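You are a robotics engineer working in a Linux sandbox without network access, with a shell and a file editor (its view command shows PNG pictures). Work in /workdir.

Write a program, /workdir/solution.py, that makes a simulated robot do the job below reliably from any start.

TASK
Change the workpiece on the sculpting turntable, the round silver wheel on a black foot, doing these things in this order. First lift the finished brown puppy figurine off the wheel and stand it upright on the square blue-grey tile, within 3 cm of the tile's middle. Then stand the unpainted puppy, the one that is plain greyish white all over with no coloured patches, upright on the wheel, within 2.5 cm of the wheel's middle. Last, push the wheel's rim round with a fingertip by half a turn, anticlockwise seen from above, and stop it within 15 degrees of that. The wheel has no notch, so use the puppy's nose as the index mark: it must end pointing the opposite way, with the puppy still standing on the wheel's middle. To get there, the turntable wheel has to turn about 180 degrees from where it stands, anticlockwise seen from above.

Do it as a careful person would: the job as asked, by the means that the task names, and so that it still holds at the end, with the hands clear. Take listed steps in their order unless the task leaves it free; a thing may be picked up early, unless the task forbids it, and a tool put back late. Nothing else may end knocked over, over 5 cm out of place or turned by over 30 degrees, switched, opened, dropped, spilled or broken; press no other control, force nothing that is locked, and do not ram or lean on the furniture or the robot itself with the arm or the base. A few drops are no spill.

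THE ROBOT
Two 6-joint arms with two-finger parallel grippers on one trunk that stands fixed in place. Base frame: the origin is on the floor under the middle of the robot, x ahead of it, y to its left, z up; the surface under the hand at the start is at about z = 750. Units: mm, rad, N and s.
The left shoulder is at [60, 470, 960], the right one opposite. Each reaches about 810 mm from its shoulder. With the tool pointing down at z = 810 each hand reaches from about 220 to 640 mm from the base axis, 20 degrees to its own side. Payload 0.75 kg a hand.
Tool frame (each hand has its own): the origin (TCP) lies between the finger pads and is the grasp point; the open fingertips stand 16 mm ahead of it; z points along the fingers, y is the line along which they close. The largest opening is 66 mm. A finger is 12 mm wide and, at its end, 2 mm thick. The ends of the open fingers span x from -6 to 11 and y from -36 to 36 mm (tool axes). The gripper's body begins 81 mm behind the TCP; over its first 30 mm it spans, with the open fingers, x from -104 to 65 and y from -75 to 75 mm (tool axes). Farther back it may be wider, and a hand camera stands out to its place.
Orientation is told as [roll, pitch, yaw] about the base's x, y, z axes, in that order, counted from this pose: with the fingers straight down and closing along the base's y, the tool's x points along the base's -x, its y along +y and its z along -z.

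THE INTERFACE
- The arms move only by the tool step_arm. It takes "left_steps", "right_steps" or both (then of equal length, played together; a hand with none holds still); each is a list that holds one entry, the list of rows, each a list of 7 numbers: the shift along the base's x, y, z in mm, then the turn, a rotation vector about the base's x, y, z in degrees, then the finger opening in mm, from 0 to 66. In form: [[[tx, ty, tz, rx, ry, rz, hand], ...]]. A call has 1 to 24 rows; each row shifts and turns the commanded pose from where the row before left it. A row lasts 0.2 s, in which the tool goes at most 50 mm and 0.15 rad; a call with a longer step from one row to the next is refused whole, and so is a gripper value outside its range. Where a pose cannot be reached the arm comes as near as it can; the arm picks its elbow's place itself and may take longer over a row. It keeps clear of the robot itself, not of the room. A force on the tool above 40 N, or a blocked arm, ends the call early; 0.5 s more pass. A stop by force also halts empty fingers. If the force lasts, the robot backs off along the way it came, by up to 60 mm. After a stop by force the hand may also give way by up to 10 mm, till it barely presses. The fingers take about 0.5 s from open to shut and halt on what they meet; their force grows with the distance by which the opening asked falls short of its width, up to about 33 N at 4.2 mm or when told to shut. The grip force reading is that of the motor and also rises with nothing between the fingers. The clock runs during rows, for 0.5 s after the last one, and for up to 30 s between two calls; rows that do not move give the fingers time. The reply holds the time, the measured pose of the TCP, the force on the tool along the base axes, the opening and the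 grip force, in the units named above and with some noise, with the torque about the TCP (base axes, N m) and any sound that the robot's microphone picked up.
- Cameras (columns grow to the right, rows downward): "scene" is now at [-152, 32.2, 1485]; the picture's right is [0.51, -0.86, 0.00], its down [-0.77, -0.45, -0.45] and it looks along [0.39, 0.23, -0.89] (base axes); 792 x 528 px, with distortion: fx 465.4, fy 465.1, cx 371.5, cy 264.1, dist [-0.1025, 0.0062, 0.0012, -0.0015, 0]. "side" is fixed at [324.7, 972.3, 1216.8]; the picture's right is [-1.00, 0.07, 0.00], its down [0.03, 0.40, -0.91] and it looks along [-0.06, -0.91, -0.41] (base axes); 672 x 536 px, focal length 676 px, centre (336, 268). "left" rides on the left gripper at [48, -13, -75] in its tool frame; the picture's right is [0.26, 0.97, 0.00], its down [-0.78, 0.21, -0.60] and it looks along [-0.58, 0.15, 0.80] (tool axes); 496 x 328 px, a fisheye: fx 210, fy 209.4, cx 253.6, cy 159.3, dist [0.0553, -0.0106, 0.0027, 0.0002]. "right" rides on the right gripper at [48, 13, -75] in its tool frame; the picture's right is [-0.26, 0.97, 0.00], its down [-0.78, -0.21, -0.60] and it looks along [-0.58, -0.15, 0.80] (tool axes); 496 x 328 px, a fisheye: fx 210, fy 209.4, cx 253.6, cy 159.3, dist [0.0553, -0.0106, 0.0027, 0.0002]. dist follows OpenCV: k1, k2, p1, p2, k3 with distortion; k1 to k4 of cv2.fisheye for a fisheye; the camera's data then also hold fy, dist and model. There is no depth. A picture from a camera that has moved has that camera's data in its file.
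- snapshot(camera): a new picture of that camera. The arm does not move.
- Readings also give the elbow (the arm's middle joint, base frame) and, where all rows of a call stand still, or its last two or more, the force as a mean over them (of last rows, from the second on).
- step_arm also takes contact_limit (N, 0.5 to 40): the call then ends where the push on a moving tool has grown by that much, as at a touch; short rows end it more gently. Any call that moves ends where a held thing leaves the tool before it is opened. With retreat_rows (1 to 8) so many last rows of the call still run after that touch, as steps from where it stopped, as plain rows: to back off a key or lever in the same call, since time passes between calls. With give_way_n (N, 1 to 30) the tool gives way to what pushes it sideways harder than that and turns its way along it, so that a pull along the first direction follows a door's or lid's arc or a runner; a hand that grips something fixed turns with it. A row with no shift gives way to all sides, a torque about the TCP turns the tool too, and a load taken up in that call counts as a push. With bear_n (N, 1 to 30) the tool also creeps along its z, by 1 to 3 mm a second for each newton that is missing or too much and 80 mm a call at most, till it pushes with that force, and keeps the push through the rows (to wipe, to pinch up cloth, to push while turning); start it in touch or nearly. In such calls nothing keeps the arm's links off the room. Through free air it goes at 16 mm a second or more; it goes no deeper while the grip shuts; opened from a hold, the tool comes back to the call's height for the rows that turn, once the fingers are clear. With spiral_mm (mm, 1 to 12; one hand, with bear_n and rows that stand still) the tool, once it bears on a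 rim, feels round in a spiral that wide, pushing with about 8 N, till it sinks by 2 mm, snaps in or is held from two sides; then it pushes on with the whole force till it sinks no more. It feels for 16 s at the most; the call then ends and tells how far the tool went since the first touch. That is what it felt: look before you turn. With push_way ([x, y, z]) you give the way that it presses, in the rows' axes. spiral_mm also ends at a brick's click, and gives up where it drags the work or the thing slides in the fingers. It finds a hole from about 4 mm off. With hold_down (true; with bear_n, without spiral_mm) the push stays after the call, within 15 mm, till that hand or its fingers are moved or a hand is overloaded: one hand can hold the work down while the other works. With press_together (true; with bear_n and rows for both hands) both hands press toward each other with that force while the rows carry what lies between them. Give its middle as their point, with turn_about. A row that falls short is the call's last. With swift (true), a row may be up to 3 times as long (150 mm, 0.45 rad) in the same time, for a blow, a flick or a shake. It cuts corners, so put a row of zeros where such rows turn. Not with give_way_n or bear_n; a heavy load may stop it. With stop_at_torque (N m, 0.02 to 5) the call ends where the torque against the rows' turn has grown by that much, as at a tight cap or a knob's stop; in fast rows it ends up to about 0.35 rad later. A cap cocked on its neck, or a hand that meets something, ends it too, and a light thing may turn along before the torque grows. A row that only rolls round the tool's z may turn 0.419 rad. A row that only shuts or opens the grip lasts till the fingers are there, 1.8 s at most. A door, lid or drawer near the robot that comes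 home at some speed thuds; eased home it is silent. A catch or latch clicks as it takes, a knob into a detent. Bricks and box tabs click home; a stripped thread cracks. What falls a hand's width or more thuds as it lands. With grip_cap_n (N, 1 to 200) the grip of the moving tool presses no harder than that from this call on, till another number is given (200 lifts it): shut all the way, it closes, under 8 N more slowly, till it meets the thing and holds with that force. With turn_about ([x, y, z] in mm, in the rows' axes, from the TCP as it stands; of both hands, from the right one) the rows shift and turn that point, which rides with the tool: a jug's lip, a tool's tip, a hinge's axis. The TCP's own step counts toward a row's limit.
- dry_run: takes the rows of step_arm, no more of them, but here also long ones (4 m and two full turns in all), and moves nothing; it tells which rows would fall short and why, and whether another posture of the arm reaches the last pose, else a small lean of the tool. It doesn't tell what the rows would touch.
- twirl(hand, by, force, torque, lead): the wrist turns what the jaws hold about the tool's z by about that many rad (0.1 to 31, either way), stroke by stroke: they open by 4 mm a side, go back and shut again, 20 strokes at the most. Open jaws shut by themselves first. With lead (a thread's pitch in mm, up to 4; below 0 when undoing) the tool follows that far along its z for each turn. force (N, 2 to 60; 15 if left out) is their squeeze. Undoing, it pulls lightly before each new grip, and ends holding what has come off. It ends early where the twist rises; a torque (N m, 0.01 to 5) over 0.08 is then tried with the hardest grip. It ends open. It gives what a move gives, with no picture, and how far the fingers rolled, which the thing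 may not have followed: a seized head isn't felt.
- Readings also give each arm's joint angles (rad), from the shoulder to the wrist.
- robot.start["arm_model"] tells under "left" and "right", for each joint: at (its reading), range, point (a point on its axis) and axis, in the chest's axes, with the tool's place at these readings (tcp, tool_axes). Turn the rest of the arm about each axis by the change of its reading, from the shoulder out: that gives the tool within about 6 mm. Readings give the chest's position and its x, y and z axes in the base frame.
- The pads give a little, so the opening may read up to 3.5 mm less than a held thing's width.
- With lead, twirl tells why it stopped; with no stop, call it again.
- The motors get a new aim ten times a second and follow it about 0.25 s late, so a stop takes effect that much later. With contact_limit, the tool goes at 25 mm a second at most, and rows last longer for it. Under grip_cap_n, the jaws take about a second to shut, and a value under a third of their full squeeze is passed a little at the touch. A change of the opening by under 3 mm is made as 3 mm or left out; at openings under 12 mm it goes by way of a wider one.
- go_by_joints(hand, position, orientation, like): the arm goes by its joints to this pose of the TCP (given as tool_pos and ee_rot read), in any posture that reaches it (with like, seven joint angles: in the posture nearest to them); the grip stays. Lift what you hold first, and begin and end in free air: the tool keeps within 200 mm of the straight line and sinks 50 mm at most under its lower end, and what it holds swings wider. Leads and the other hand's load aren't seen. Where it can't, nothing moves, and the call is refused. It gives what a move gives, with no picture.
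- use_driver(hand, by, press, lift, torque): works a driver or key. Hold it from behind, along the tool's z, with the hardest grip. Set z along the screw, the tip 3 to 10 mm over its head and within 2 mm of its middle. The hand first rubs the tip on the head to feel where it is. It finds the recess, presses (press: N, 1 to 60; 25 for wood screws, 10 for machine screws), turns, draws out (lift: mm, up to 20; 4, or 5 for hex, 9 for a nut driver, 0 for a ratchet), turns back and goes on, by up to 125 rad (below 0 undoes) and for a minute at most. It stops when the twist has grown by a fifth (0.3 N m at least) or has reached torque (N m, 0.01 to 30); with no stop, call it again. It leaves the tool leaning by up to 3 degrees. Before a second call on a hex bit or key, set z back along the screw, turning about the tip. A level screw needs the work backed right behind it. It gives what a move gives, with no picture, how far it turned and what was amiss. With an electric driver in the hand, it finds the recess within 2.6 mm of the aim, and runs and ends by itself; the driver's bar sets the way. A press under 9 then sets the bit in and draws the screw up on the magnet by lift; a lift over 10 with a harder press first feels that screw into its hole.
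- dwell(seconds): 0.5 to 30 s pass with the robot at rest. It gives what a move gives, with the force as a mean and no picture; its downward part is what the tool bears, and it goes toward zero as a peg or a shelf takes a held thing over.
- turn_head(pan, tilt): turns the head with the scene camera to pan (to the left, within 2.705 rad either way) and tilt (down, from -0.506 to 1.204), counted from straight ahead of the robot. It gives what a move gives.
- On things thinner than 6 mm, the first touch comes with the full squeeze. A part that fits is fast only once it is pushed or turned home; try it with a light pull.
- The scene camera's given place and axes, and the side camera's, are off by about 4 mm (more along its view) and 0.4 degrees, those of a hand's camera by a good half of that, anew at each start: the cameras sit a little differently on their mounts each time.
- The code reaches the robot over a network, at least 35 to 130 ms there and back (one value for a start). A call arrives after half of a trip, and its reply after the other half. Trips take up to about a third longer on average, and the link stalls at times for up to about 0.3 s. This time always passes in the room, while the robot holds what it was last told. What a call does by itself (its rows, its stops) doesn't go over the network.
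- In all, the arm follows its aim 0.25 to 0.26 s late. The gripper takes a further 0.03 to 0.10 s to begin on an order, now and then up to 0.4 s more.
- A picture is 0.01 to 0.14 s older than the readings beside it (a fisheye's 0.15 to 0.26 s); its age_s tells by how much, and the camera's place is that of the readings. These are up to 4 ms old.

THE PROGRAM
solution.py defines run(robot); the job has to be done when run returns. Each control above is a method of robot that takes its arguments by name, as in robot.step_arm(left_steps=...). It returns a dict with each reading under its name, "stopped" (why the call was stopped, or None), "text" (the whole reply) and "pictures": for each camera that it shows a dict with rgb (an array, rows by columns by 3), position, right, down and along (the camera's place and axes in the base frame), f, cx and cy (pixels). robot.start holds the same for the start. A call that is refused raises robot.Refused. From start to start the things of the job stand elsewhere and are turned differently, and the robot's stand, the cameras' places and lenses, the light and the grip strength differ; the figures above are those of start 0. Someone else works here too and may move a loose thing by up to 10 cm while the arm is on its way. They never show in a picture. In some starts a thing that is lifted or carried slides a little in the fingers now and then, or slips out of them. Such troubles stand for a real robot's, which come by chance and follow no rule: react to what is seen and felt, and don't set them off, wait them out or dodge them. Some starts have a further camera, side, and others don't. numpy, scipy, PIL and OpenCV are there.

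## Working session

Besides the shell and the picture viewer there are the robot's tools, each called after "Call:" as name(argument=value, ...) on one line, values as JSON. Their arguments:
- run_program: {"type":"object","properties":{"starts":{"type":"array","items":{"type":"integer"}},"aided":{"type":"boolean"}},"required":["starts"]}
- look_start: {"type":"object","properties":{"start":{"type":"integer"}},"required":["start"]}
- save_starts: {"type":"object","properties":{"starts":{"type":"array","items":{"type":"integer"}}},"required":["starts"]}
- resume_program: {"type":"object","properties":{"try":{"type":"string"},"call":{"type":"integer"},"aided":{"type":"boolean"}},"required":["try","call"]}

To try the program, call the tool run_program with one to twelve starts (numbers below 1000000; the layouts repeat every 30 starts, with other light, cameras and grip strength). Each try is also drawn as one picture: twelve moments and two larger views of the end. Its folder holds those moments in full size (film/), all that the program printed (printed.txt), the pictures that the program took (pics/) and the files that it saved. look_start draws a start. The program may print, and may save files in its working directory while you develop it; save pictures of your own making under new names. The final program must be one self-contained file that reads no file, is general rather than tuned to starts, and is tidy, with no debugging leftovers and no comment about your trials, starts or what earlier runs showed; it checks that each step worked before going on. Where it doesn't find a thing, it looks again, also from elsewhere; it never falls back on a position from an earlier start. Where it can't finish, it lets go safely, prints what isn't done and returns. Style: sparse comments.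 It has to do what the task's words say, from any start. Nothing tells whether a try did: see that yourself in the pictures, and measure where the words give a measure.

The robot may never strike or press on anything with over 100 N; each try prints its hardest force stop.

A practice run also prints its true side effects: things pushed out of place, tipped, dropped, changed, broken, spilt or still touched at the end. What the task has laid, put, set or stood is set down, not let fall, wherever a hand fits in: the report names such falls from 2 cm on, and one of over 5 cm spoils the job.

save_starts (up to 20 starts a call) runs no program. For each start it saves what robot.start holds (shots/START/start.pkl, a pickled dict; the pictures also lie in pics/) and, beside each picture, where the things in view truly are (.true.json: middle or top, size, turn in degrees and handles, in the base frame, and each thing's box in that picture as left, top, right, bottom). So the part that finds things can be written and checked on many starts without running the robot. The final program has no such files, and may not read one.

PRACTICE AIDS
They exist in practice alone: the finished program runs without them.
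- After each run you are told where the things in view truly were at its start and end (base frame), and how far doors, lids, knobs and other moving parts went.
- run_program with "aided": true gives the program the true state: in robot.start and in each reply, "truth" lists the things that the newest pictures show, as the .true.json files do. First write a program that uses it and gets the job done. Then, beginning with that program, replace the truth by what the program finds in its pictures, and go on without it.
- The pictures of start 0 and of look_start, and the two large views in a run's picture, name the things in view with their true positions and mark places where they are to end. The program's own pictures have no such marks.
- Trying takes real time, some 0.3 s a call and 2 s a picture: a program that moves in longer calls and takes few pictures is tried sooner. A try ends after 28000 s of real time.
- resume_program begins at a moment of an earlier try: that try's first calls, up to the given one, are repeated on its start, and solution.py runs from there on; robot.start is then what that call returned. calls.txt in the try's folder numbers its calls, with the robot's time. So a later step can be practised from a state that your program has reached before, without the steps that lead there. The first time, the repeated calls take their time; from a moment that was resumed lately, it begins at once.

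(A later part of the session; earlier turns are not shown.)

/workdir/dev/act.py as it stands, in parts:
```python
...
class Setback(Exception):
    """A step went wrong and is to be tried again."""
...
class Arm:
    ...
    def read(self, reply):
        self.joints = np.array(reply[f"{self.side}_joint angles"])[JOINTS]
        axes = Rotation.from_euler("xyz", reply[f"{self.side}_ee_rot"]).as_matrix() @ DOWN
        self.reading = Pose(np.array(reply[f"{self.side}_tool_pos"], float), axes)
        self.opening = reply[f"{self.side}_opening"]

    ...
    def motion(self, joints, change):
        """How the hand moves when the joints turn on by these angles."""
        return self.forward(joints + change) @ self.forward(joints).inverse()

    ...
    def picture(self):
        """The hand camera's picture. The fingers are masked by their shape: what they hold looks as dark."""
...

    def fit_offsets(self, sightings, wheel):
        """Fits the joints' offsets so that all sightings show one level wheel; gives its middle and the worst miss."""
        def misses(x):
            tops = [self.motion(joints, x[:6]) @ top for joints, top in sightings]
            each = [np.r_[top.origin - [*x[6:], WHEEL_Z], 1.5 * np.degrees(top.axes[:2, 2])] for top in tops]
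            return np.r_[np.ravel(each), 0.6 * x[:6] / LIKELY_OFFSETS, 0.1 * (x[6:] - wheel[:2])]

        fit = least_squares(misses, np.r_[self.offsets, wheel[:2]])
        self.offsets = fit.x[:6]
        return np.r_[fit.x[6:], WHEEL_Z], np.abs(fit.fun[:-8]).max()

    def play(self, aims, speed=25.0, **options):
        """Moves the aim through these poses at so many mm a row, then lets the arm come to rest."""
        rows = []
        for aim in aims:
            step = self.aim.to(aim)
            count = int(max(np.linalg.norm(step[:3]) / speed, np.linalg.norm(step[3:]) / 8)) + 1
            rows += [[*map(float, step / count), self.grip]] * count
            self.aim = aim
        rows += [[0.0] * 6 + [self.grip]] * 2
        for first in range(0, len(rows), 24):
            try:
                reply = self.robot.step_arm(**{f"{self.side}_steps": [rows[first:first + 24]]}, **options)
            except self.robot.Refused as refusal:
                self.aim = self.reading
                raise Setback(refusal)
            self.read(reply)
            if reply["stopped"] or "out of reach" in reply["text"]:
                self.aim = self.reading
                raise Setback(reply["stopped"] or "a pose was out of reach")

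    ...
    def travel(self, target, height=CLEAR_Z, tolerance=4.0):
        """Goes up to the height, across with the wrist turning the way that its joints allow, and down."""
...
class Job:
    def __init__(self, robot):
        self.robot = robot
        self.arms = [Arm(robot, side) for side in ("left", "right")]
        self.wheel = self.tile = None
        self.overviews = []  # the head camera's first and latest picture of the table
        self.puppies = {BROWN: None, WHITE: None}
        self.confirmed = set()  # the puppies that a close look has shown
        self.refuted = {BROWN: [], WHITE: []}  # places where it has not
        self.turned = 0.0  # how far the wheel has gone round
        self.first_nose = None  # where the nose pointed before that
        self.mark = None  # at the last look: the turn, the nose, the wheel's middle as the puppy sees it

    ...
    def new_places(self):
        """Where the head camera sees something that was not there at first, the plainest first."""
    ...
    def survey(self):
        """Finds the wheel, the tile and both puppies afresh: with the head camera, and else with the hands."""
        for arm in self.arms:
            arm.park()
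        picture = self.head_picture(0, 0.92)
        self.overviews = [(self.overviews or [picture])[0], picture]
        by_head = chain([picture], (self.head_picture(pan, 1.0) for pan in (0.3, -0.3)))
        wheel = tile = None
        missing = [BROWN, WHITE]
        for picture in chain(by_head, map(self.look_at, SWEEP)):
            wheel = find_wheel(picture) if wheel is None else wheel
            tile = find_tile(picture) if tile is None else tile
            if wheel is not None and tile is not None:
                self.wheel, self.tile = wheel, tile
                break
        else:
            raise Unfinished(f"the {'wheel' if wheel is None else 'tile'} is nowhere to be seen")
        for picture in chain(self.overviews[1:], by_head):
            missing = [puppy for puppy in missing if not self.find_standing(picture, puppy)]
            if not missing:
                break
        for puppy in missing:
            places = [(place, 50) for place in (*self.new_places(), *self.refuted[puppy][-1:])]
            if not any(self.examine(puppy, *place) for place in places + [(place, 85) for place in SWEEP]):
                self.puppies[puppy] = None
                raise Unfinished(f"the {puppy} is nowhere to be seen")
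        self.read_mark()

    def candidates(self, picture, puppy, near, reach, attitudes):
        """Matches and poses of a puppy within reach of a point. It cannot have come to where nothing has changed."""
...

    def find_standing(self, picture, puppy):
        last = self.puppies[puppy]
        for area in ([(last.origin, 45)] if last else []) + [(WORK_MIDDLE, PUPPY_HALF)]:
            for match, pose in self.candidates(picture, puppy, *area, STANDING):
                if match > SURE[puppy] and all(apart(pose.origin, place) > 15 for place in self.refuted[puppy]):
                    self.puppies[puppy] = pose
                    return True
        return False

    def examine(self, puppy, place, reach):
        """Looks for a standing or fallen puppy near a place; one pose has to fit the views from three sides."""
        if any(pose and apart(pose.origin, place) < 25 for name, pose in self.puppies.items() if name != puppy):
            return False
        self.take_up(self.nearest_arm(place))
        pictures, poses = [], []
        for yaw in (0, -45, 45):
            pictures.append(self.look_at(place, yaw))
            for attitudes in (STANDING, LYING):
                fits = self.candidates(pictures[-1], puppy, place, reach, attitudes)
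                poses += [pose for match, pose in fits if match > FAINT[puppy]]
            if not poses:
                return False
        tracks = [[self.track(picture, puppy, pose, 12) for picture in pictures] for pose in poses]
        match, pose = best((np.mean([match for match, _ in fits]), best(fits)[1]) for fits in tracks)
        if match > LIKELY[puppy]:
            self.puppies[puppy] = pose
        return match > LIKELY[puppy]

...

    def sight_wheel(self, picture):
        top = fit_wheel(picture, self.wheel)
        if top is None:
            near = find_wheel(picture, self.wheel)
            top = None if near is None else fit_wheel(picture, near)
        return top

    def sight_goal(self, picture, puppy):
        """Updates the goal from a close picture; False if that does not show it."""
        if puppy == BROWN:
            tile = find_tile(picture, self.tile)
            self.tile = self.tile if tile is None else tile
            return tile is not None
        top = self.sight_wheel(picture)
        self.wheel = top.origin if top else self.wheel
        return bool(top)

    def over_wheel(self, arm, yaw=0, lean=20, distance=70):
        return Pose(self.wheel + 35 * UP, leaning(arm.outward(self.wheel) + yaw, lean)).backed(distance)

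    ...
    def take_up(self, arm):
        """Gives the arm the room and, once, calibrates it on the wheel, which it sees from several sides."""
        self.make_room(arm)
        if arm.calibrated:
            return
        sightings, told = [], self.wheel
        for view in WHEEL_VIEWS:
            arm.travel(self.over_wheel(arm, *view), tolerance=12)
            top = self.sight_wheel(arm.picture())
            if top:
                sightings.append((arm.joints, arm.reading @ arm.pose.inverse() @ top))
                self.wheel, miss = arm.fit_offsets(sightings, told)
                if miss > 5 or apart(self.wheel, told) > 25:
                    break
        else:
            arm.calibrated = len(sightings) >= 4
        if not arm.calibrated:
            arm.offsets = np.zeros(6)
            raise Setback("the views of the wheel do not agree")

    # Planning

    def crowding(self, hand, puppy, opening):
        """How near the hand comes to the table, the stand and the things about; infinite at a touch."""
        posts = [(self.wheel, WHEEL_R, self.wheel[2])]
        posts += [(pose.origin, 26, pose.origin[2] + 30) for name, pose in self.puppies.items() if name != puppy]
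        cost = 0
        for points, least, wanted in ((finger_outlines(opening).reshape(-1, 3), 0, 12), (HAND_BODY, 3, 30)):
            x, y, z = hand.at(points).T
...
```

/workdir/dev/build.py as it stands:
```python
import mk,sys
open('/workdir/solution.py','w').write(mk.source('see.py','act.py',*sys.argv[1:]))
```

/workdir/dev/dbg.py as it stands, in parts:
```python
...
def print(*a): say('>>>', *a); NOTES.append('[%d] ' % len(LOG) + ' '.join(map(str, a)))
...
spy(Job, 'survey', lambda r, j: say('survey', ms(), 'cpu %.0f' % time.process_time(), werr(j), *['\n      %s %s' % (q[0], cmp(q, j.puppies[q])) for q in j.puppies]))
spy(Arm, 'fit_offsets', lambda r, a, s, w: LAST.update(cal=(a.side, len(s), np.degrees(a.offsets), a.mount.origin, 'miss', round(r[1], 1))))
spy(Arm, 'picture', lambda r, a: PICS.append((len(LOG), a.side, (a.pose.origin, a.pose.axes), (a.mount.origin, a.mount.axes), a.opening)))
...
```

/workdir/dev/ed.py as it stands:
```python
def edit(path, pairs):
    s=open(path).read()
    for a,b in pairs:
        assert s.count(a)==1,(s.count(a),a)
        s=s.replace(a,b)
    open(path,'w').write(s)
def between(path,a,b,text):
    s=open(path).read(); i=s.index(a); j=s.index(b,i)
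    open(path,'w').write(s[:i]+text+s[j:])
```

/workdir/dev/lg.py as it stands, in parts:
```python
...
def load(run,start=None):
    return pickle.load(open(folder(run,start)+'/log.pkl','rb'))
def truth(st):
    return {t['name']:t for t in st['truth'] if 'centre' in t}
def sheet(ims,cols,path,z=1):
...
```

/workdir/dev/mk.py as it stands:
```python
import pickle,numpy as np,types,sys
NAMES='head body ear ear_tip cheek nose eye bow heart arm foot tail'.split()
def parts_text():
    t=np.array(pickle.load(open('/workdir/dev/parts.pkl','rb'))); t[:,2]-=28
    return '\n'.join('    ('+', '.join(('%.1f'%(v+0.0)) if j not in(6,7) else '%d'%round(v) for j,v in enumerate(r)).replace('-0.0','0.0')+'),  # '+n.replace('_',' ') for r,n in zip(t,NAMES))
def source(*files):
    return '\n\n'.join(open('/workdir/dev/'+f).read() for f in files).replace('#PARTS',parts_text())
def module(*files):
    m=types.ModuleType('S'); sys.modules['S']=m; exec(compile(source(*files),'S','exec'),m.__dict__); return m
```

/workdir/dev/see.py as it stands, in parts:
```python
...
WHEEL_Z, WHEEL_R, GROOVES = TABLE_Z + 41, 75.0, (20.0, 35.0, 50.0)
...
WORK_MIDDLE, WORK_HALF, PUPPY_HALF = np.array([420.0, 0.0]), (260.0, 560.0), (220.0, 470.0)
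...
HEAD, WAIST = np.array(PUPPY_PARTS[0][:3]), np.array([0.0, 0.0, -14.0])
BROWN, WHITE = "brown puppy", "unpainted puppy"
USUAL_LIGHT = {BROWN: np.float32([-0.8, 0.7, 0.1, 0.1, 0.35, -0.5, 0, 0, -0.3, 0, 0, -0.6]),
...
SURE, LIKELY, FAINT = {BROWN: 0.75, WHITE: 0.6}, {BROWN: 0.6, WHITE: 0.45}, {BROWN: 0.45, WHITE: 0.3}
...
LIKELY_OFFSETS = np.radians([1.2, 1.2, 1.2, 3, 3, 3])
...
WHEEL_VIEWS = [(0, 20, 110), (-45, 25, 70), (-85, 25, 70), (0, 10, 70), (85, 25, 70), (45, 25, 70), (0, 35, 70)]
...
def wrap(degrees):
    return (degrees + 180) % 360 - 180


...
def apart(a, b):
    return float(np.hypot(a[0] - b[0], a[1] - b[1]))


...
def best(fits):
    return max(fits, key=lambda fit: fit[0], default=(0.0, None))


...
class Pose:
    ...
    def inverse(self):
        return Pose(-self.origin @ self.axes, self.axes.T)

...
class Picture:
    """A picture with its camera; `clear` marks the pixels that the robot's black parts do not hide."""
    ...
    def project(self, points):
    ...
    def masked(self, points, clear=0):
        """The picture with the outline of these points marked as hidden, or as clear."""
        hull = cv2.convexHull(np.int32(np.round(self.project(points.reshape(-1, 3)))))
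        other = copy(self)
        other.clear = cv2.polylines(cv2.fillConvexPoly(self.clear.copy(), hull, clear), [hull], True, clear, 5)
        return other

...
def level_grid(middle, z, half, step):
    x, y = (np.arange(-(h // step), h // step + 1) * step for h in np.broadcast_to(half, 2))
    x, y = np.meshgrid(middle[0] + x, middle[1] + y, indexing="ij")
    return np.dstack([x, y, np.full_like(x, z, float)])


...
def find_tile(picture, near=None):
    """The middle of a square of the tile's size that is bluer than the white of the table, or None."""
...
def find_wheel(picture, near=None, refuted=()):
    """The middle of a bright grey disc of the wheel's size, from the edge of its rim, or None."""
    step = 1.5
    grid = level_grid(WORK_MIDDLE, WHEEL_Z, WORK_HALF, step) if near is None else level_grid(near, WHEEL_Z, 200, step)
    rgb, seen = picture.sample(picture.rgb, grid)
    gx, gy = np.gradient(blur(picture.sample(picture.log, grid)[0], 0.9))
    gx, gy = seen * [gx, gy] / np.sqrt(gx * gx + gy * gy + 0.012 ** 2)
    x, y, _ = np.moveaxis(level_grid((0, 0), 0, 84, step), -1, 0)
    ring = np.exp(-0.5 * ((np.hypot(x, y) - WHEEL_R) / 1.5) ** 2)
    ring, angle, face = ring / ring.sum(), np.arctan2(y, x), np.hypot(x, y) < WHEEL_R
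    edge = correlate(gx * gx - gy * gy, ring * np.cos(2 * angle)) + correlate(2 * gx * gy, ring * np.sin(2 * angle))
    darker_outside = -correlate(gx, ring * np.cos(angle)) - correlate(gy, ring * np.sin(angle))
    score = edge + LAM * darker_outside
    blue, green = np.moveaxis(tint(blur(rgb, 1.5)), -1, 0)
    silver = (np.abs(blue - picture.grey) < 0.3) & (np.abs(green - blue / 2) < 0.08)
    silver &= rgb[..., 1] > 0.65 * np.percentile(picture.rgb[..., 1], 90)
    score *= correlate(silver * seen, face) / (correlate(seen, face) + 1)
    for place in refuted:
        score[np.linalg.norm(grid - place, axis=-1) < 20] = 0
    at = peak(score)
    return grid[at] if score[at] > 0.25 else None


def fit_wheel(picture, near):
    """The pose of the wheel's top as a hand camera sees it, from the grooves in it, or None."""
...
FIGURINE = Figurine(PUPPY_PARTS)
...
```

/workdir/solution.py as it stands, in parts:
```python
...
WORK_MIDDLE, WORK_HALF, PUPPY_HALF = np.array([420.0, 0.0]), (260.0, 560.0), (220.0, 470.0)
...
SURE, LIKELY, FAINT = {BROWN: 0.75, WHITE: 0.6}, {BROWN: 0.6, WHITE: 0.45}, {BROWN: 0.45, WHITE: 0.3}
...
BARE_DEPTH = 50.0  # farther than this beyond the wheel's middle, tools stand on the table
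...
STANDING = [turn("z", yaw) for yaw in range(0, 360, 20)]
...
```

```bash
cd /workdir/dev; grep -h ' cal ' ../runs/017_*/debug.txt | cut -c1-150; cat ../runs/017_start42/debug.txt | cut -c1-220
```

```text
[23] cal left 7 [ 1.2 -0.4  0.6 -3.3 -0.1  0.7] [ 44.9 -10.3 -70.3] miss 2.7 wheel err [-3.6 -0.3  0. ] tile err [-5. -8.  0.] spin 0.0 turned 0.0
[86] cal right 7 [-0.9 -0.3  0.2  2.1  2.4  1.5] [ 49.   16.2 -75.9] miss 0.8 wheel err [-5.6  0.7  0. ] tile err [-5. -8.  0.] spin 1.0 turned 0.0
[23] cal left 7 [-0.8 -0.1  0.1  0.6  1.3  0.4] [ 48.4 -12.8 -77.4] miss 0.9 wheel err [2.  3.1 0. ] tile err [3. 3. 0.] spin 0.0 turned 0.0
[84] cal right 7 [-1.2 -0.7  0.7  2.7  1.6  3.5] [ 47.4  13.2 -74. ] miss 1.5 wheel err [-4.5  0.9  0. ] tile err [3. 3. 0.] spin -0.1 turned 0.0
[23] cal left 7 [-1.2 -0.4  0.5  2.1  2.1  2.2] [ 46.5 -13.5 -74.4] miss 1.0 wheel err [-3.1  0.5  0. ] tile err [0. 0. 0.] spin 0.0 turned 0.0
[89] cal right 7 [-1.  -0.7  0.4  3.9 -1.4  2. ] [ 45.7  15.7 -73. ] miss 0.9 wheel err [3.6 4.3 0. ] tile err [0. 0. 0.] spin 0.8 turned 0.0
[23] cal left 7 [-0.5 -0.4  0.5 -0.6  0.4 -0.3] [ 46.6 -10.6 -68.9] miss 1.1 wheel err [2.8 5.1 0. ] tile err [2. 6. 0.] spin 0.0 turned 0.0
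[86] cal right 7 [-0.2 -0.6  0.6  1.8 -0.9  1.9] [ 48.   11.9 -67.7] miss 1.2 wheel err [-0.1  3.5  0. ] tile err [2. 6. 0.] spin -2.0 turned 0.0
[24] cal left 7 [ 1.6 -0.4  0.7 -4.3 -0.1 -0.4] [ 47.8 -11.5 -75. ] miss 1.0 wheel err [-3.6  0.9  0. ] tile err [-1. -3.  0.] spin 0.0 turned 0.0
[81] cal right 7 [ 0.9 -0.6  0.9 -2.1 -0.4  3.9] [ 49.3  12.3 -75.3] miss 0.9 wheel err [-2.9  0.4  0. ] tile err [-1. -3.  0.] spin 0.5 turned 0.0
[23] cal left 7 [ 0.7 -0.1 -0.1 -3.7  0.8 -3.6] [ 47.8 -10.6 -78.3] miss 0.7 wheel err [3.2 5.2 0. ] tile err [ 2. -2.  0.] spin 0.0 turned 0.0
[87] cal right 7 [ 0.8 -0.3  0.7 -3.3 -2.8 -1. ] [ 46.8  13.3 -71.3] miss 1.2 wheel err [ 8.7 -3.3  0. ] tile err [ 2. -2.  0.] spin -0.0 turned 0.0
[21] cal left 7 [ 0.1 -0.6  0.6  1.8 -2.6  1.7] [ 49.4 -10.3 -74.9] miss 1.0 wheel err [ 1.9 -6.3  0. ] tile err [ 0. -8.  0.] spin 0.0 turned 0.0
[83] cal right 7 [-1.1 -0.5  0.2  2.2  1.5  1.8] [ 45.3  12.8 -72.9] miss 1.4 wheel err [ 0.  -0.6  0. ] tile err [ 0. -8.  0.] spin -0.9 turned 0.0
[24] cal left 7 [ 0.7 -0.1 -0.  -1.8 -0.1  2.7] [ 46.2 -11.9 -76.5] miss 0.6 wheel err [1.  0.8 0. ] tile err [-5.  2.  0.] spin 0.0 turned 0.0
[84] cal right 7 [-0.5 -0.3 -0.2  2.5  1.6  2.3] [ 50.7  13.4 -76.7] miss 1.0 wheel err [-4.2  3.6  0. ] tile err [-5.  2.  0.] spin -0.0 turned 0.0
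[25] cal left 7 [-1.3 -1.   1.   2.1  0.6 -1.5] [ 48.9  -9.5 -76.5] miss 1.1 wheel err [1.2 2.1 0. ] tile err [ 6. -1.  0.] spin 0.0 turned 0.0
[85] cal right 7 [ 0.1 -0.6  0.5 -0.9 -0.5  1.8] [ 49.8  12.9 -79.4] miss 1.5 wheel err [ 3.4 -1.3  0. ] tile err [ 6. -1.  0.] spin -0.4 turned 0.0
[21] cal left 7 [ 0.3 -0.2  0.5 -4.9  0.8 -4.6] [ 46.2 -11.4 -70.6] miss 1.2 wheel err [ 5.8 10.7  0. ] tile err [6. 6. 0.] spin 0.0 turned 0.0
[83] cal right 7 [-1.  -0.5 -0.3  3.3  1.4 -1.2] [ 49.5  13.5 -75.7] miss 1.3 wheel err [-1.5  2.3  0. ] tile err [6. 6. 0.] spin -1.2 turned 0.0
[24] cal left 6 [-0.1 -0.8  0.6  3.  -0.5 -1.5] [ 48.3 -15.4 -74.6] miss 2.2 wheel err [-5.4 -7.5  0. ] tile err [ -1. -11.   0.] spin 0.0 turned 0.0
[84] cal right 7 [-0.6 -0.6  0.3  2.  -0.1  1.3] [ 50.3  13.7 -73.8] miss 0.9 wheel err [1.  1.5 0. ] tile err [ -1. -11.   0.] spin -5.3 turned 0.0
[4] survey m 0.86..0.86(30) cpu 6 wheel err [-4. -9.  0.] tile err [ -1. -11.   0.] spin 0.0 turned 0.0 
      b true [368.0, 0.0, 817.0] tilt 0 err [ -2.1 -10.6  -0.4] dh -0.1 mytilt 0.0 
      u true [359.0, -256.0, 776.0] tilt 0 err [ -1.8 -12.2  -0.4] dh -0.5 mytilt 0.0
[4] plan left [365.4 -13.7 827.4] yaw -90 lean 10 54
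[24] cal left 6 [-0.1 -0.8  0.6  3.  -0.5 -1.5] [ 48.3 -15.4 -74.6] miss 2.2 wheel err [-5.4 -7.5  0. ] tile err [ -1. -11.   0.] spin 0.0 turned 0.0
[28] track 25 b m 0.93 true [368.0, 0.0, 817.0] tilt 0 err [-5.8 -7.5 -0.4] dh -1.9 mytilt 0.0
[28] plan left [361.6 -10.6 827.4] yaw -91 lean 10 54
[34] track 8 b m 0.89 true [368.0, 0.0, 817.0] tilt 0 err [-5.8 -7.2 -0.4] dh -1.5 mytilt 0.0
[37] track 8 b m 0.90 true [368.0, 0.0, 817.0] tilt 0 err [-5.8 -7.2 -0.4] dh -1.3 mytilt 0.0
[38] picked head [ 2.2 -1.  -3.6] open 24.1 true [369.0, 0.0, 817.0] tilt 5 err [-6.8 -7.2 -0.4] dh 2.7 mytilt 0.0 spin -5.0
[41] hold b m 0.93 open 24.1 chg [-0.8  1.8  0.5  5.1 -0.2  2.9] head [ 1.4  1.5 -3.2] true [370.0, -4.0, 859.0] tilt 4 err [-4.8 -8.5 -0.5] dh -1.4 mytilt 4.1
[45] hold b m 0.87 open 24.1 chg [ 0.6 -0.2 -1.  -0.4 -0.5 -0.4] head [ 2.   1.2 -4.2] true [310.0, 294.0, 854.0] tilt 1 err [-3.5 -3.8 -1.8] dh -1.4 mytilt 0.8
[45] goal True wheel err [-5.4 -7.5  0. ] tile err [ 3. -5.  0.] spin -5.3 turned 0.0
[45] over [313.  295.5 789. ] yaw 18 lean 10
[47] hold b m 0.80 open 24.1 chg [ 0.   0.1 -0.  -0.2  0.3 -0. ] head [ 2.   1.3 -4.3] true [312.0, 299.0, 805.0] tilt 1 err [-3.8 -3.3 -1.6] dh -0.9 mytilt 0.3
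[57] touch [ 0.  -1.7] z [11.9  9.5  7.8  5.5  2.3  2.  -0.4 -0.9 -0.9 -1.2] Fz [ 5.3  4.7  6.6  9.3 12.5] spin -5.3
[62] set true [313.0, 301.0, 782.0] tilt 0 err [-3.  -5.  -0.4] dh -1.0 mytilt 0.0 spin -5.3
[66] survey m 0.82..0.83(19) cpu 12 wheel err [-4. -9.  0.] tile err [ -1. -11.   0.] spin -5.3 turned 0.0 
      b true [313.0, 301.0, 782.0] tilt 0 err [ -2.9 -11.5  -0.4] dh 0.1 mytilt 0.0 
      u true [359.0, -256.0, 776.0] tilt 0 err [ -1.8 -12.4  -0.4] dh -0.9 mytilt 0.0
[66] plan right [ 359.4 -266.2  786.2] yaw 55 lean 5 54
[84] cal right 7 [-0.6 -0.6  0.3  2.  -0.1  1.3] [ 50.3  13.7 -73.8] miss 0.9 wheel err [1.  1.5 0. ] tile err [ -1. -11.   0.] spin -5.3 turned 0.0
[88] track 25 u m 0.01 true [375.0, -199.0, 776.0] tilt 0 err [-18.3 -68.6  -0.4] dh -6.2 mytilt 0.0
[88]   ! pick Setback the unpainted puppy is not where it was
[88] >>> Looking again: the unpainted puppy is not where it was
[92] survey m 0.83..0.84(36) cpu 18 wheel err [-4. -9.  0.] tile err [ -1. -11.   0.] spin -5.3 turned 0.0 
      b true [313.0, 301.0, 782.0] tilt 0 err [ -2.8 -11.4  -0.4] dh -0.5 mytilt 0.0 
      u true [375.0, -199.0, 776.0] tilt 0 err [ -2.5 -11.2  -0.4] dh 0.4 mytilt 0.0
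[92] plan right [ 374.4 -207.7  786.4] yaw 61 lean 10 54
[96] track 25 u m 0.71 true [375.0, -199.0, 776.0] tilt 0 err [-0.1  1.4 -0.4] dh 1.3 mytilt 0.0
[96] plan right [ 376.8 -195.   786.4] yaw 62 lean 10 54
[99] track 8 u m 0.72 true [375.0, -199.0, 776.0] tilt 0 err [-0.2  1.6 -0.4] dh 1.3 mytilt 0.0
[105] track 8 u m 0.66 true [375.0, -199.0, 776.0] tilt 0 err [-0.4  1.7 -0.4] dh 0.3 mytilt 0.0
[106] picked head [ 2.7  0.6 -2. ] open 24.8 true [375.0, -199.0, 776.0] tilt 0 err [-0.4  1.7 -0.4] dh 0.3 mytilt 0.0 spin -5.3
[109] hold u m 0.69 open 24.8 chg [-0.3 -1.  -0.6  0.7  0.4  1.9] head [ 2.4 -0.3 -2.6] true [381.0, -193.0, 856.0] tilt 3 err [-0.6  1.4  0.2] dh -2.4 mytilt 3.0
[112] hold u m 0.68 open 24.5 chg [-0.  -0.1  0.2  0.5  3.8 -1.4] head [ 1.8 -0.3 -2.3] true [365.0, -11.0, 851.0] tilt 4 err [ 0.5  1.7 -0.6] dh -0.6 mytilt 4.4
[112] goal True wheel err [1.1 1.7 0.2] tile err [ -1. -11.   0.] spin -5.3 turned 0.0
[112] over [372.2   3.6 826.3] yaw 61 lean 14
[115] hold u m 0.64 open 24.5 chg [-0.1 -0.2  0.4  0.7  0.1  0.5] head [ 1.6 -0.5 -1.9] true [369.0, 1.0, 840.0] tilt 1 err [ 1.5  2.1 -0.8] dh -1.9 mytilt 0.5
[124] touch [-2.1  1.6] z [12.7 10.4  8.3  3.1  2.8 -0.4 -0.4 -0.4 -0.5] Fz [5.5 3.  4.4 7.9 6.1] spin -4.2
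[129] set true [372.0, -3.0, 817.0] tilt 0 err [-0.9  4.7 -0.2] dh -1.0 mytilt 0.0 spin -8.1
[133] survey m 0.82..0.82(20) cpu 24 wheel err [-4. -9.  0.] tile err [ -1. -11.   0.] spin -8.1 turned 0.0 
      b true [313.0, 301.0, 782.0] tilt 0 err [ -2.8 -11.4  -0.4] dh -0.0 mytilt 0.0 
      u true [372.0, -3.0, 817.0] tilt 0 err [ -2.4 -10.1  -0.4] dh 0.3 mytilt 0.0
[136] goal True wheel err [ 1.6  1.7 -0.2] tile err [ -1. -11.   0.] spin -8.1 turned 0.0
[136] track 25 u m 0.60 true [372.0, -3.0, 817.0] tilt 0 err [ 1.1  1.9 -0.6] dh 0.9 mytilt 0.0
[148] touch [-1.3  0.1] z [12.3 10.6  6.1  5.9  3.9  2.3  2.2  2.2  2.2] Fz [5.8 4.9 8.5 8.2 7.5] spin -8.4
[151] stroke 59.8 spin 51.8 F [3.2, 7.5, 14.2]
[156] goal True wheel err [ 1.5  1.6 -0. ] tile err [ -1. -11.   0.] spin 51.8 turned 60.4
[156] track 25 u m 0.75 true [373.0, 1.0, 817.0] tilt 0 err [ 1.4  0.8 -0.4] dh -0.9 mytilt 0.0
[166] touch [0.  0.6] z [12.  10.1  7.3  2.8  2.1  2.2  2.1] Fz [5.2 2.9 4.7 5.4 5. ] spin 52.0
[169] stroke 60.6 spin 110.6 F [2.3, 7.3, 9.7]
[173] goal True wheel err [1.9 2.7 0. ] tile err [ -1. -11.   0.] spin 110.6 turned 119.4
[173] track 25 u m 0.68 true [371.0, 3.0, 817.0] tilt 0 err [ 2.2  2.3 -0.4] dh -1.2 mytilt 0.0
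[185] touch [-1.9 -1.5] z [11.4  7.9  4.   3.9  2.2  2.2  2.1  2.1] Fz [5.1 4.3 7.4 8.4 8.7] spin 109.4
[188] stroke 62.5 spin 174.0 F [-0.4, 2.9, 11.6]
[191] goal True wheel err [ 1.9  1.9 -0.1] tile err [ -1. -11.   0.] spin 174.0 turned 180.0
[191] track 25 u m 0.72 true [368.0, 3.0, 817.0] tilt 0 err [ 1.6  1.  -0.5] dh -2.2 mytilt 0.0
[194] survey m 0.84..0.84(20) cpu 29 wheel err [-2.5 -9.   0. ] tile err [ -1. -11.   0.] spin 174.0 turned 182.2 
      b true [313.0, 301.0, 782.0] tilt 0 err [ -2.9 -11.5  -0.4] dh 0.1 mytilt 0.0 
      u true [368.0, 3.0, 817.0] tilt 0 err [ -2.2 -11.1  -0.4] dh 0.5 mytilt 0.0
[194] >>> Done.
[194] cpu 29
```

```bash
cd /workdir/dev; python - <<'E'
from ed import *
edit('see.py',[('score = edge + LAM * darker_outside','score = edge + 0.3 * darker_outside'),('if score[at] > 0.25 else None','if score[at] > 0.3 else None'),
('BROWN, WHITE = "brown puppy", "unpainted puppy"','BROWN, WHITE, WHEEL = "brown puppy", "unpainted puppy", "wheel"')])
between('act.py','    def fit_offsets(','    def play(','''    def fit_offsets(self, sightings, wheel):
        """The joints' offsets with which all sightings show one level wheel, its middle, and the worst miss."""
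        def misses(x):
            tops = [self.motion(joints, x[:6]) @ top for joints, top in sightings]
            each = [np.r_[top.origin - [*x[6:], WHEEL_Z], 1.5 * np.degrees(top.axes[:2, 2])] for top in tops]
            return np.r_[np.ravel(each), 0.6 * x[:6] / LIKELY_OFFSETS, 1.5 * np.tanh((x[6:] - wheel[:2]) / 15)]

        fit = least_squares(misses, np.r_[self.offsets, wheel[:2]])
        return fit.x[:6], np.r_[fit.x[6:], WHEEL_Z], np.abs(fit.fun[:-8]).max()

''')
between('act.py','        sightings, told = [], self.wheel','    # Planning','''        sightings, told = [], self.wheel
        for view in WHEEL_VIEWS:
            arm.travel(self.over_wheel(arm, *view), tolerance=12)
            top = self.sight_wheel(arm.picture())
            if top:
                sighting = arm.joints, arm.reading @ arm.pose.inverse() @ top
                offsets, wheel, miss = arm.fit_offsets([*sightings, sighting], told)
                if miss < 5:
                    sightings.append(sighting)
                    arm.offsets, self.wheel = offsets, wheel
        self.refuted[WHEEL] = [] if sightings else [*self.refuted[WHEEL][-1:], told]
        arm.calibrated = len(sightings) >= 4
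        if not arm.calibrated:
            arm.offsets = np.zeros(6)
            raise Setback("the views of the wheel do not agree")

''')
edit('act.py',[('self.refuted = {BROWN: [], WHITE: []}  # places where it has not','self.refuted = {BROWN: [], WHITE: [], WHEEL: []}  # places where one has not shown the thing'),
('wheel = find_wheel(picture) if wheel is None else wheel','wheel = find_wheel(picture, refuted=self.refuted[WHEEL]) if wheel is None else wheel')])
edit('dbg.py',[("np.degrees(a.offsets), a.mount.origin, 'miss', round(r[1], 1))","np.degrees(r[0]), a.mount.origin, 'miss', round(r[2], 1))")])
E
grep -n "def find_wheel" -A28 see.py; cat > t32.py <<'E'
# find_wheel in hand pictures
import pickle,mk,numpy as np,lg,glob
S=mk.module('see.py','act.py')
got=[]; pk=S.peak
def peak(s): got.append(s); return pk(s)
S.peak=peak
for d in sorted(glob.glob('/workdir/runs/017*')):
    if d.endswith('34'): continue
    st,L=pickle.load(open(d+'/log.pkl','rb')); P=pickle.load(open(d+'/pics.pkl','rb')); c=np.array(lg.truth(st)['turntable wheel']['centre'],float); line=[]
    for n,side,pose,mount,o in P[:7]:
        p=S.Picture(L[n-1][3]['pictures'][side],S.Pose(*pose)@S.Pose(*mount))
        w=S.find_wheel(p,c+[60,-50,0]); line.append('%.2f:%s'%(got.pop().max(),None if w is None else int(S.apart(w,c))))
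    print(d[-2:],*line)
E
python t32.py
```

```text
275:def find_wheel(picture, near=None, refuted=()):
276-    """The middle of a bright grey disc of the wheel's size, from the edge of its rim, or None."""
277-    step = 1.5
278-    grid = level_grid(WORK_MIDDLE, WHEEL_Z, WORK_HALF, step) if near is None else level_grid(near, WHEEL_Z, 200, step)
279-    rgb, seen = picture.sample(picture.rgb, grid)
280-    gx, gy = np.gradient(blur(picture.sample(picture.log, grid)[0], 0.9))
281-    gx, gy = seen * [gx, gy] / np.sqrt(gx * gx + gy * gy + 0.012 ** 2)
282-    x, y, _ = np.moveaxis(level_grid((0, 0), 0, 84, step), -1, 0)
283-    ring = np.exp(-0.5 * ((np.hypot(x, y) - WHEEL_R) / 1.5) ** 2)
284-    ring, angle, face = ring / ring.sum(), np.arctan2(y, x), np.hypot(x, y) < WHEEL_R
285-    edge = correlate(gx * gx - gy * gy, ring * np.cos(2 * angle)) + correlate(2 * gx * gy, ring * np.sin(2 * angle))
286-    darker_outside = -correlate(gx, ring * np.cos(angle)) - correlate(gy, ring * np.sin(angle))
287-    score = edge + 0.3 * darker_outside
288-    blue, green = np.moveaxis(tint(blur(rgb, 1.5)), -1, 0)
289-    silver = (np.abs(blue - picture.grey) < 0.3) & (np.abs(green - blue / 2) < 0.08)
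290-    silver &= rgb[..., 1] > 0.65 * np.percentile(picture.rgb[..., 1], 90)
291-    score *= correlate(silver * seen, face) / (correlate(seen, face) + 1)
292-    for place in refuted:
293-        score[np.linalg.norm(grid - place, axis=-1) < 20] = 0
294-    at = peak(score)
295-    return grid[at] if score[at] > 0.3 else None
296-
297-
298-def fit_wheel(picture, near):
299-    """The pose of the wheel's top as a hand camera sees it, from the grooves in it, or None."""
300-    fine = blur(picture.log, 0.7)
301-    lines = np.clip(cv2.morphologyEx(fine, cv2.MORPH_BLACKHAT, disc(2)), 0, 0.08)
302-    lines -= blur(lines, 3)
303-    radius = np.linalg.norm(level_grid((0, 0), 0, 56, 1.0), axis=-1)
30 0.41:9 0.26:None 0.23:None 0.25:None 0.37:3 0.35:3 0.29:None
31 0.45:10 0.18:None 0.25:None 0.33:4 0.32:4 0.34:4 0.27:None
32 0.43:15 0.21:None 0.23:None 0.24:None 0.26:None 0.33:3 0.27:None
33 0.41:6 0.17:None 0.28:None 0.25:None 0.36:8 0.25:None 0.30:143
35 0.43:11 0.19:None 0.22:None 0.29:None 0.32:3 0.37:3 0.28:None
36 0.40:10 0.17:None 0.29:None 0.24:None 0.36:84 0.37:6 0.29:None
37 0.26:None 0.19:None 0.25:None 0.28:None 0.38:4 0.39:6 0.31:8
38 0.44:3 0.18:None 0.24:None 0.25:None 0.29:None 0.37:1 0.25:None
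39 0.42:5 0.16:None 0.29:None 0.40:3 0.36:3 0.39:1 0.31:1
40 0.35:14 0.18:None 0.28:None 0.26:None 0.35:15 0.32:11 0.34:140
42 0.25:None 0.22:None 0.28:None 0.29:None 0.30:95 0.39:10 0.26:None
```

```bash
cd /workdir/dev; python - <<'E'
from ed import *
edit('see.py',[('def find_wheel(picture, near=None, refuted=()):','def find_wheel(picture, refuted=()):'),
('''    step = 1.5
    grid = level_grid(WORK_MIDDLE, WHEEL_Z, WORK_HALF, step) if near is None else level_grid(near, WHEEL_Z, 200, step)
''','''    step = 1.5
    grid = level_grid(WORK_MIDDLE, WHEEL_Z, WORK_HALF, step)
'''),('if score[at] > 0.3 else None','if score[at] > 0.25 else None')])
between('act.py','    def sight_wheel(','    def sight_goal(','')
edit('act.py',[('top = self.sight_wheel(picture)','top = fit_wheel(picture, self.wheel)'),('top = self.sight_wheel(arm.picture())','top = fit_wheel(arm.picture(), self.wheel)'),
('find_wheel(picture, refuted=self.refuted[WHEEL])','find_wheel(picture, self.refuted[WHEEL])')])
E
cat > t33.py <<'E'
# the whole head survey on saved pictures
import pickle,mk,numpy as np,sys,time
S=mk.module('see.py','act.py')
class R: pass
r=R(); r.start=pickle.load(open('/workdir/shots/0/start.pkl','rb')); j=S.Job(r)
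M=[]; f=S.Job.refit
def refit(*a): x=f(*a); M.append(x[0]); return x
S.Job.refit=refit
for name,data,T in pickle.load(open('heads.pkl','rb'))[int(sys.argv[1])::2]:
    p=S.Picture(data); j.wheel=S.find_wheel(p); j.tile=S.find_tile(p); j.puppies={S.BROWN:None,S.WHITE:None}; line=[]; bad=False
    for q in j.puppies:
        M.clear(); ok=j.find_standing(p,q); t=T[q+' figurine']
        e=ok and (S.apart(j.puppies[q].origin,t['centre']),S.wrap(j.puppies[q].heading-t['yaw']+90))
        line.append('%s %s %s'%(q[0],np.round(M,2),ok and np.round(e))); bad|=not ok or e[0]>20 or abs(e[1])>10 or M[-1]<S.SURE[q]+0.06
    if bad: print(name,*line,flush=True)
E
(python t33.py 0 > o0 & python t33.py 1 > o1; wait); cat o0 o1
```

```text
s0 b [0.91] [13.  0.] u [0.62] [ 9. -1.]
s2 b [0.89] [12.  0.] u [0.65] [14.  2.]
s70 b [0.89] [4. 1.] u [0.62] [3. 0.]
s138 b [0.88] [3. 1.] u [0.58] False
r33 b [0.8] [7. 1.] u [0.36 0.65] [7. 1.]
r49 b [0.89] [6. 0.] u [0.64] [ 5. -3.]
r40 b [0.85] [9. 1.] u [0.61] [9. 1.]
r32 b [0.88] [3. 0.] u [0.65] [3. 2.]
r0 b [0.87] [15.  0.] u [0.63] [10.  1.]
```

```bash
cd /workdir/dev; cat > t34.py <<'E'
# best false match with the true puppy hidden
import pickle,mk,numpy as np,sys,time
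S=mk.module('see.py','act.py')
class R: pass
r=R(); r.start=pickle.load(open('/workdir/shots/0/start.pkl','rb')); j=S.Job(r)
out=[]
for name,data,T in pickle.load(open('heads.pkl','rb'))[int(sys.argv[1])::4]:
    p=S.Picture(data); j.wheel=S.find_wheel(p); j.tile=S.find_tile(p); q=S.WHITE
    c=np.array(T[q+' figurine']['centre'],float)
    p=p.masked(c+1.6*S.FIGURINE.skin)
    m,pose=S.best(list(j.candidates(p,q,S.WORK_MIDDLE,S.PUPPY_HALF,S.STANDING)))
    if pose: out.append((round(m,2),name,pose.origin[:2].astype(int).tolist(),min(T,key=lambda n:S.apart(T[n]['centre'],pose.origin))))
for o in sorted(out)[::-1][:6]: print(o)
print([(n,t['centre']) for n,t in T.items()])
E
(python t34.py 0 > o0 & python t34.py 1 > o1; wait); head -6 o0; cat o1
```

```text
(0.51, 's16', [625, 160], 'white tile')
(0.51, 's12', [576, -353], 'clay flower pot')
(0.49, 's128', [630, 58], 'white tile')
(0.47, 's8', [246, 82], 'grey work tile')
(0.47, 's76', [549, -15], 'clay berry pot')
(0.42, 's72', [321, -50], 'brown puppy figurine')
(0.73, 's1', [589, 29], 'clay berry pot')
(0.63, 's69', [599, 43], 'white tile')
(0.61, 's61', [599, 28], 'clay berry pot')
(0.59, 's77', [629, 102], 'white tile')
(0.5, 's103', [610, 13], 'clay berry pot')
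(0.41, 's107', [607, 246], 'white tile')
[('brown puppy figurine', [368.0, 50.0, 817.0]), ('grey work tile', [293.0, 374.0, 753.0]), ('unpainted puppy figurine', [276.0, -108.0, 776.0]), ('turntable wheel', [370.0, 50.0, 786.0]), ('steel tool cup', [470.0, 405.0, 795.0]), ('peach clay ball', [562.0, 510.0, 765.0]), ('patterned mug', [470.0, 663.0, 797.0]), ('small wire coil', [564.0, 508.0, 755.0]), ('crumpled tissue', [582.0, 376.0, 760.0]), ('white clay disc', [598.0, 433.0, 754.0]), ('short pink modelling tool', [644.0, 512.0, 754.0]), ('long-nose pliers handle', [624.0, 593.0, 755.0]), ('yellow paint dish', [645.0, -310.0, 756.0]), ('white tile', [638.0, 222.0, 755.0]), ('clay flower pot', [575.0, -140.0, 775.0])]
```

```bash
cd /workdir/dev; cat > t35.py <<'E'
import pickle,mk,numpy as np,cv2,lg
S=mk.module('see.py','act.py')
H={n:(d,T) for n,d,T in pickle.load(open('heads.pkl','rb'))}; ims=[]
for n,pl in (('s1',(589,29)),('s69',(599,43)),('s61',(599,28)),('s77',(629,102)),('s1',None),('s138',None)):
    d,T=H[n]; p=S.Picture(d); pl=pl or T['unpainted puppy figurine']['centre'][:2]
    u,v=p.project(np.array([*pl,778.])).astype(int); c=cv2.resize(np.ascontiguousarray(d['rgb'][v-30:v+30,u-40:u+40]),None,fx=4,fy=4,interpolation=cv2.INTER_CUBIC); cv2.circle(c,(160,120),50,(255,0,0),1); ims.append(c)
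lg.sheet(ims,3,'a.png')
E
python t35.py
```

```text
(no output)
```

View /workdir/dev/a.png

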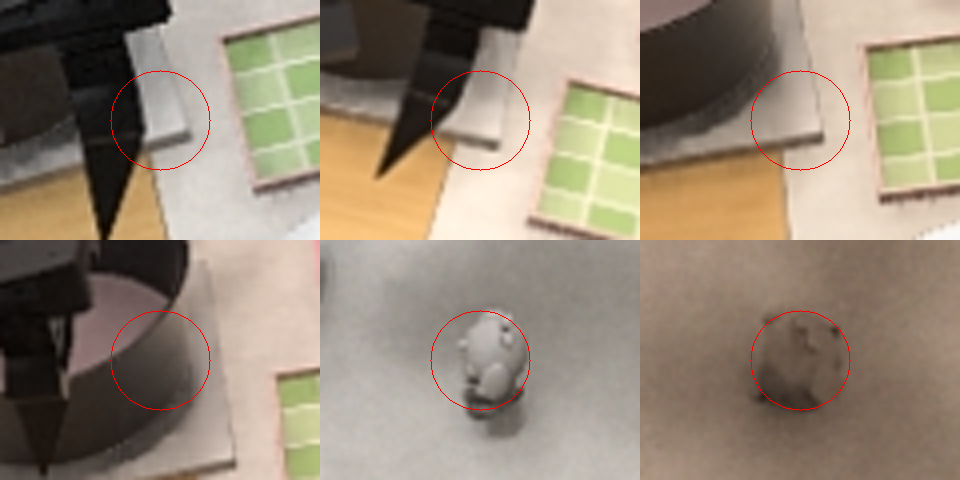

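```bash
cd /workdir/dev; python - <<'E'
from ed import *
edit('act.py',[('''        missing = [BROWN, WHITE]
''',''),
('''        for picture in chain(self.overviews[1:], by_head):
            missing = [puppy for puppy in missing if not self.find_standing(picture, puppy)]
            if not missing:
                break
        for puppy in missing:
            places = [(place, 50) for place in (*self.new_places(), *self.refuted[puppy][-1:])]
''','''        missing = {BROWN: [], WHITE: []}
        for picture in chain(self.overviews[1:], by_head):
            missing = {puppy: hints for puppy, hints in missing.items() if not self.find_standing(picture, puppy, hints)}
            if not missing:
                break
        for puppy, hints in missing.items():
            places = [(place, 50) for place in (*hints[:2], *self.new_places(), *self.refuted[puppy][-1:])]
''')])
between('act.py','    def find_standing(','    def examine(','''    def find_standing(self, picture, puppy, hints):
        """Takes a sure match for the puppy. A weak one, or one among the tools, is only noted as a hint."""
        last = self.puppies[puppy]
        for area in ([(last.origin, 45)] if last else []) + [(WORK_MIDDLE, PUPPY_HALF)]:
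            for match, pose in self.candidates(picture, puppy, *area, STANDING):
                if match > LIKELY[puppy] and all(apart(pose.origin, place) > 15 for place in self.refuted[puppy]):
                    if match > SURE[puppy] and pose.origin[0] < self.wheel[0] + 2 * BARE_DEPTH:
                        self.puppies[puppy] = pose
                        return True
                    hints.append(pose.origin)
        return False

''')
E
sed -n '/    def survey/,/    def examine/p' act.py; python build.py dbg.py; python -c "import ast;ast.parse(open('/workdir/solution.py').read())"
```

```text
    def survey(self):
        """Finds the wheel, the tile and both puppies afresh: with the head camera, and else with the hands."""
        for arm in self.arms:
            arm.park()
        picture = self.head_picture(0, 0.92)
        self.overviews = [(self.overviews or [picture])[0], picture]
        by_head = chain([picture], (self.head_picture(pan, 1.0) for pan in (0.3, -0.3)))
        wheel = tile = None
        for picture in chain(by_head, map(self.look_at, SWEEP)):
            wheel = find_wheel(picture, self.refuted[WHEEL]) if wheel is None else wheel
            tile = find_tile(picture) if tile is None else tile
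            if wheel is not None and tile is not None:
                self.wheel, self.tile = wheel, tile
                break
        else:
            raise Unfinished(f"the {'wheel' if wheel is None else 'tile'} is nowhere to be seen")
        missing = {BROWN: [], WHITE: []}
        for picture in chain(self.overviews[1:], by_head):
            missing = {puppy: hints for puppy, hints in missing.items() if not self.find_standing(picture, puppy, hints)}
            if not missing:
                break
        for puppy, hints in missing.items():
            places = [(place, 50) for place in (*hints[:2], *self.new_places(), *self.refuted[puppy][-1:])]
            if not any(self.examine(puppy, *place) for place in places + [(place, 85) for place in SWEEP]):
                self.puppies[puppy] = None
                raise Unfinished(f"the {puppy} is nowhere to be seen")
        self.read_mark()

    def candidates(self, picture, puppy, near, reach, attitudes):
        """Matches and poses of a puppy within reach of a point. It cannot have come to where nothing has changed."""
        last = self.puppies[puppy] if puppy in self.confirmed else None
        areas = [(np.r_[near[:2], TABLE_Z], reach)]
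        if np.all(np.abs(near[:2] - self.wheel[:2]) < np.add(reach, WHEEL_R)):
            areas.insert(0, (self.wheel, WHEEL_R) if np.min(reach) > WHEEL_R else (np.r_[near[:2], self.wheel[2]], reach))
        for middle, half in areas:
            _, pose = match_puppy(picture, puppy, middle, half, attitudes)
            if pose and abs(self.level(pose.origin) - middle[2]) < 10:
                if not (last and apart(pose.origin, last.origin) > 30 and self.unchanged(pose.origin)):
                    yield self.refit(picture, puppy, pose)

    def find_standing(self, picture, puppy, hints):
        """Takes a sure match for the puppy. A weak one, or one among the tools, is only noted as a hint."""
        last = self.puppies[puppy]
        for area in ([(last.origin, 45)] if last else []) + [(WORK_MIDDLE, PUPPY_HALF)]:
            for match, pose in self.candidates(picture, puppy, *area, STANDING):
                if match > LIKELY[puppy] and all(apart(pose.origin, place) > 15 for place in self.refuted[puppy]):
                    if match > SURE[puppy] and pose.origin[0] < self.wheel[0] + 2 * BARE_DEPTH:
                        self.puppies[puppy] = pose
                        return True
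                    hints.append(pose.origin)
        return False

    def examine(self, puppy, place, reach):
```

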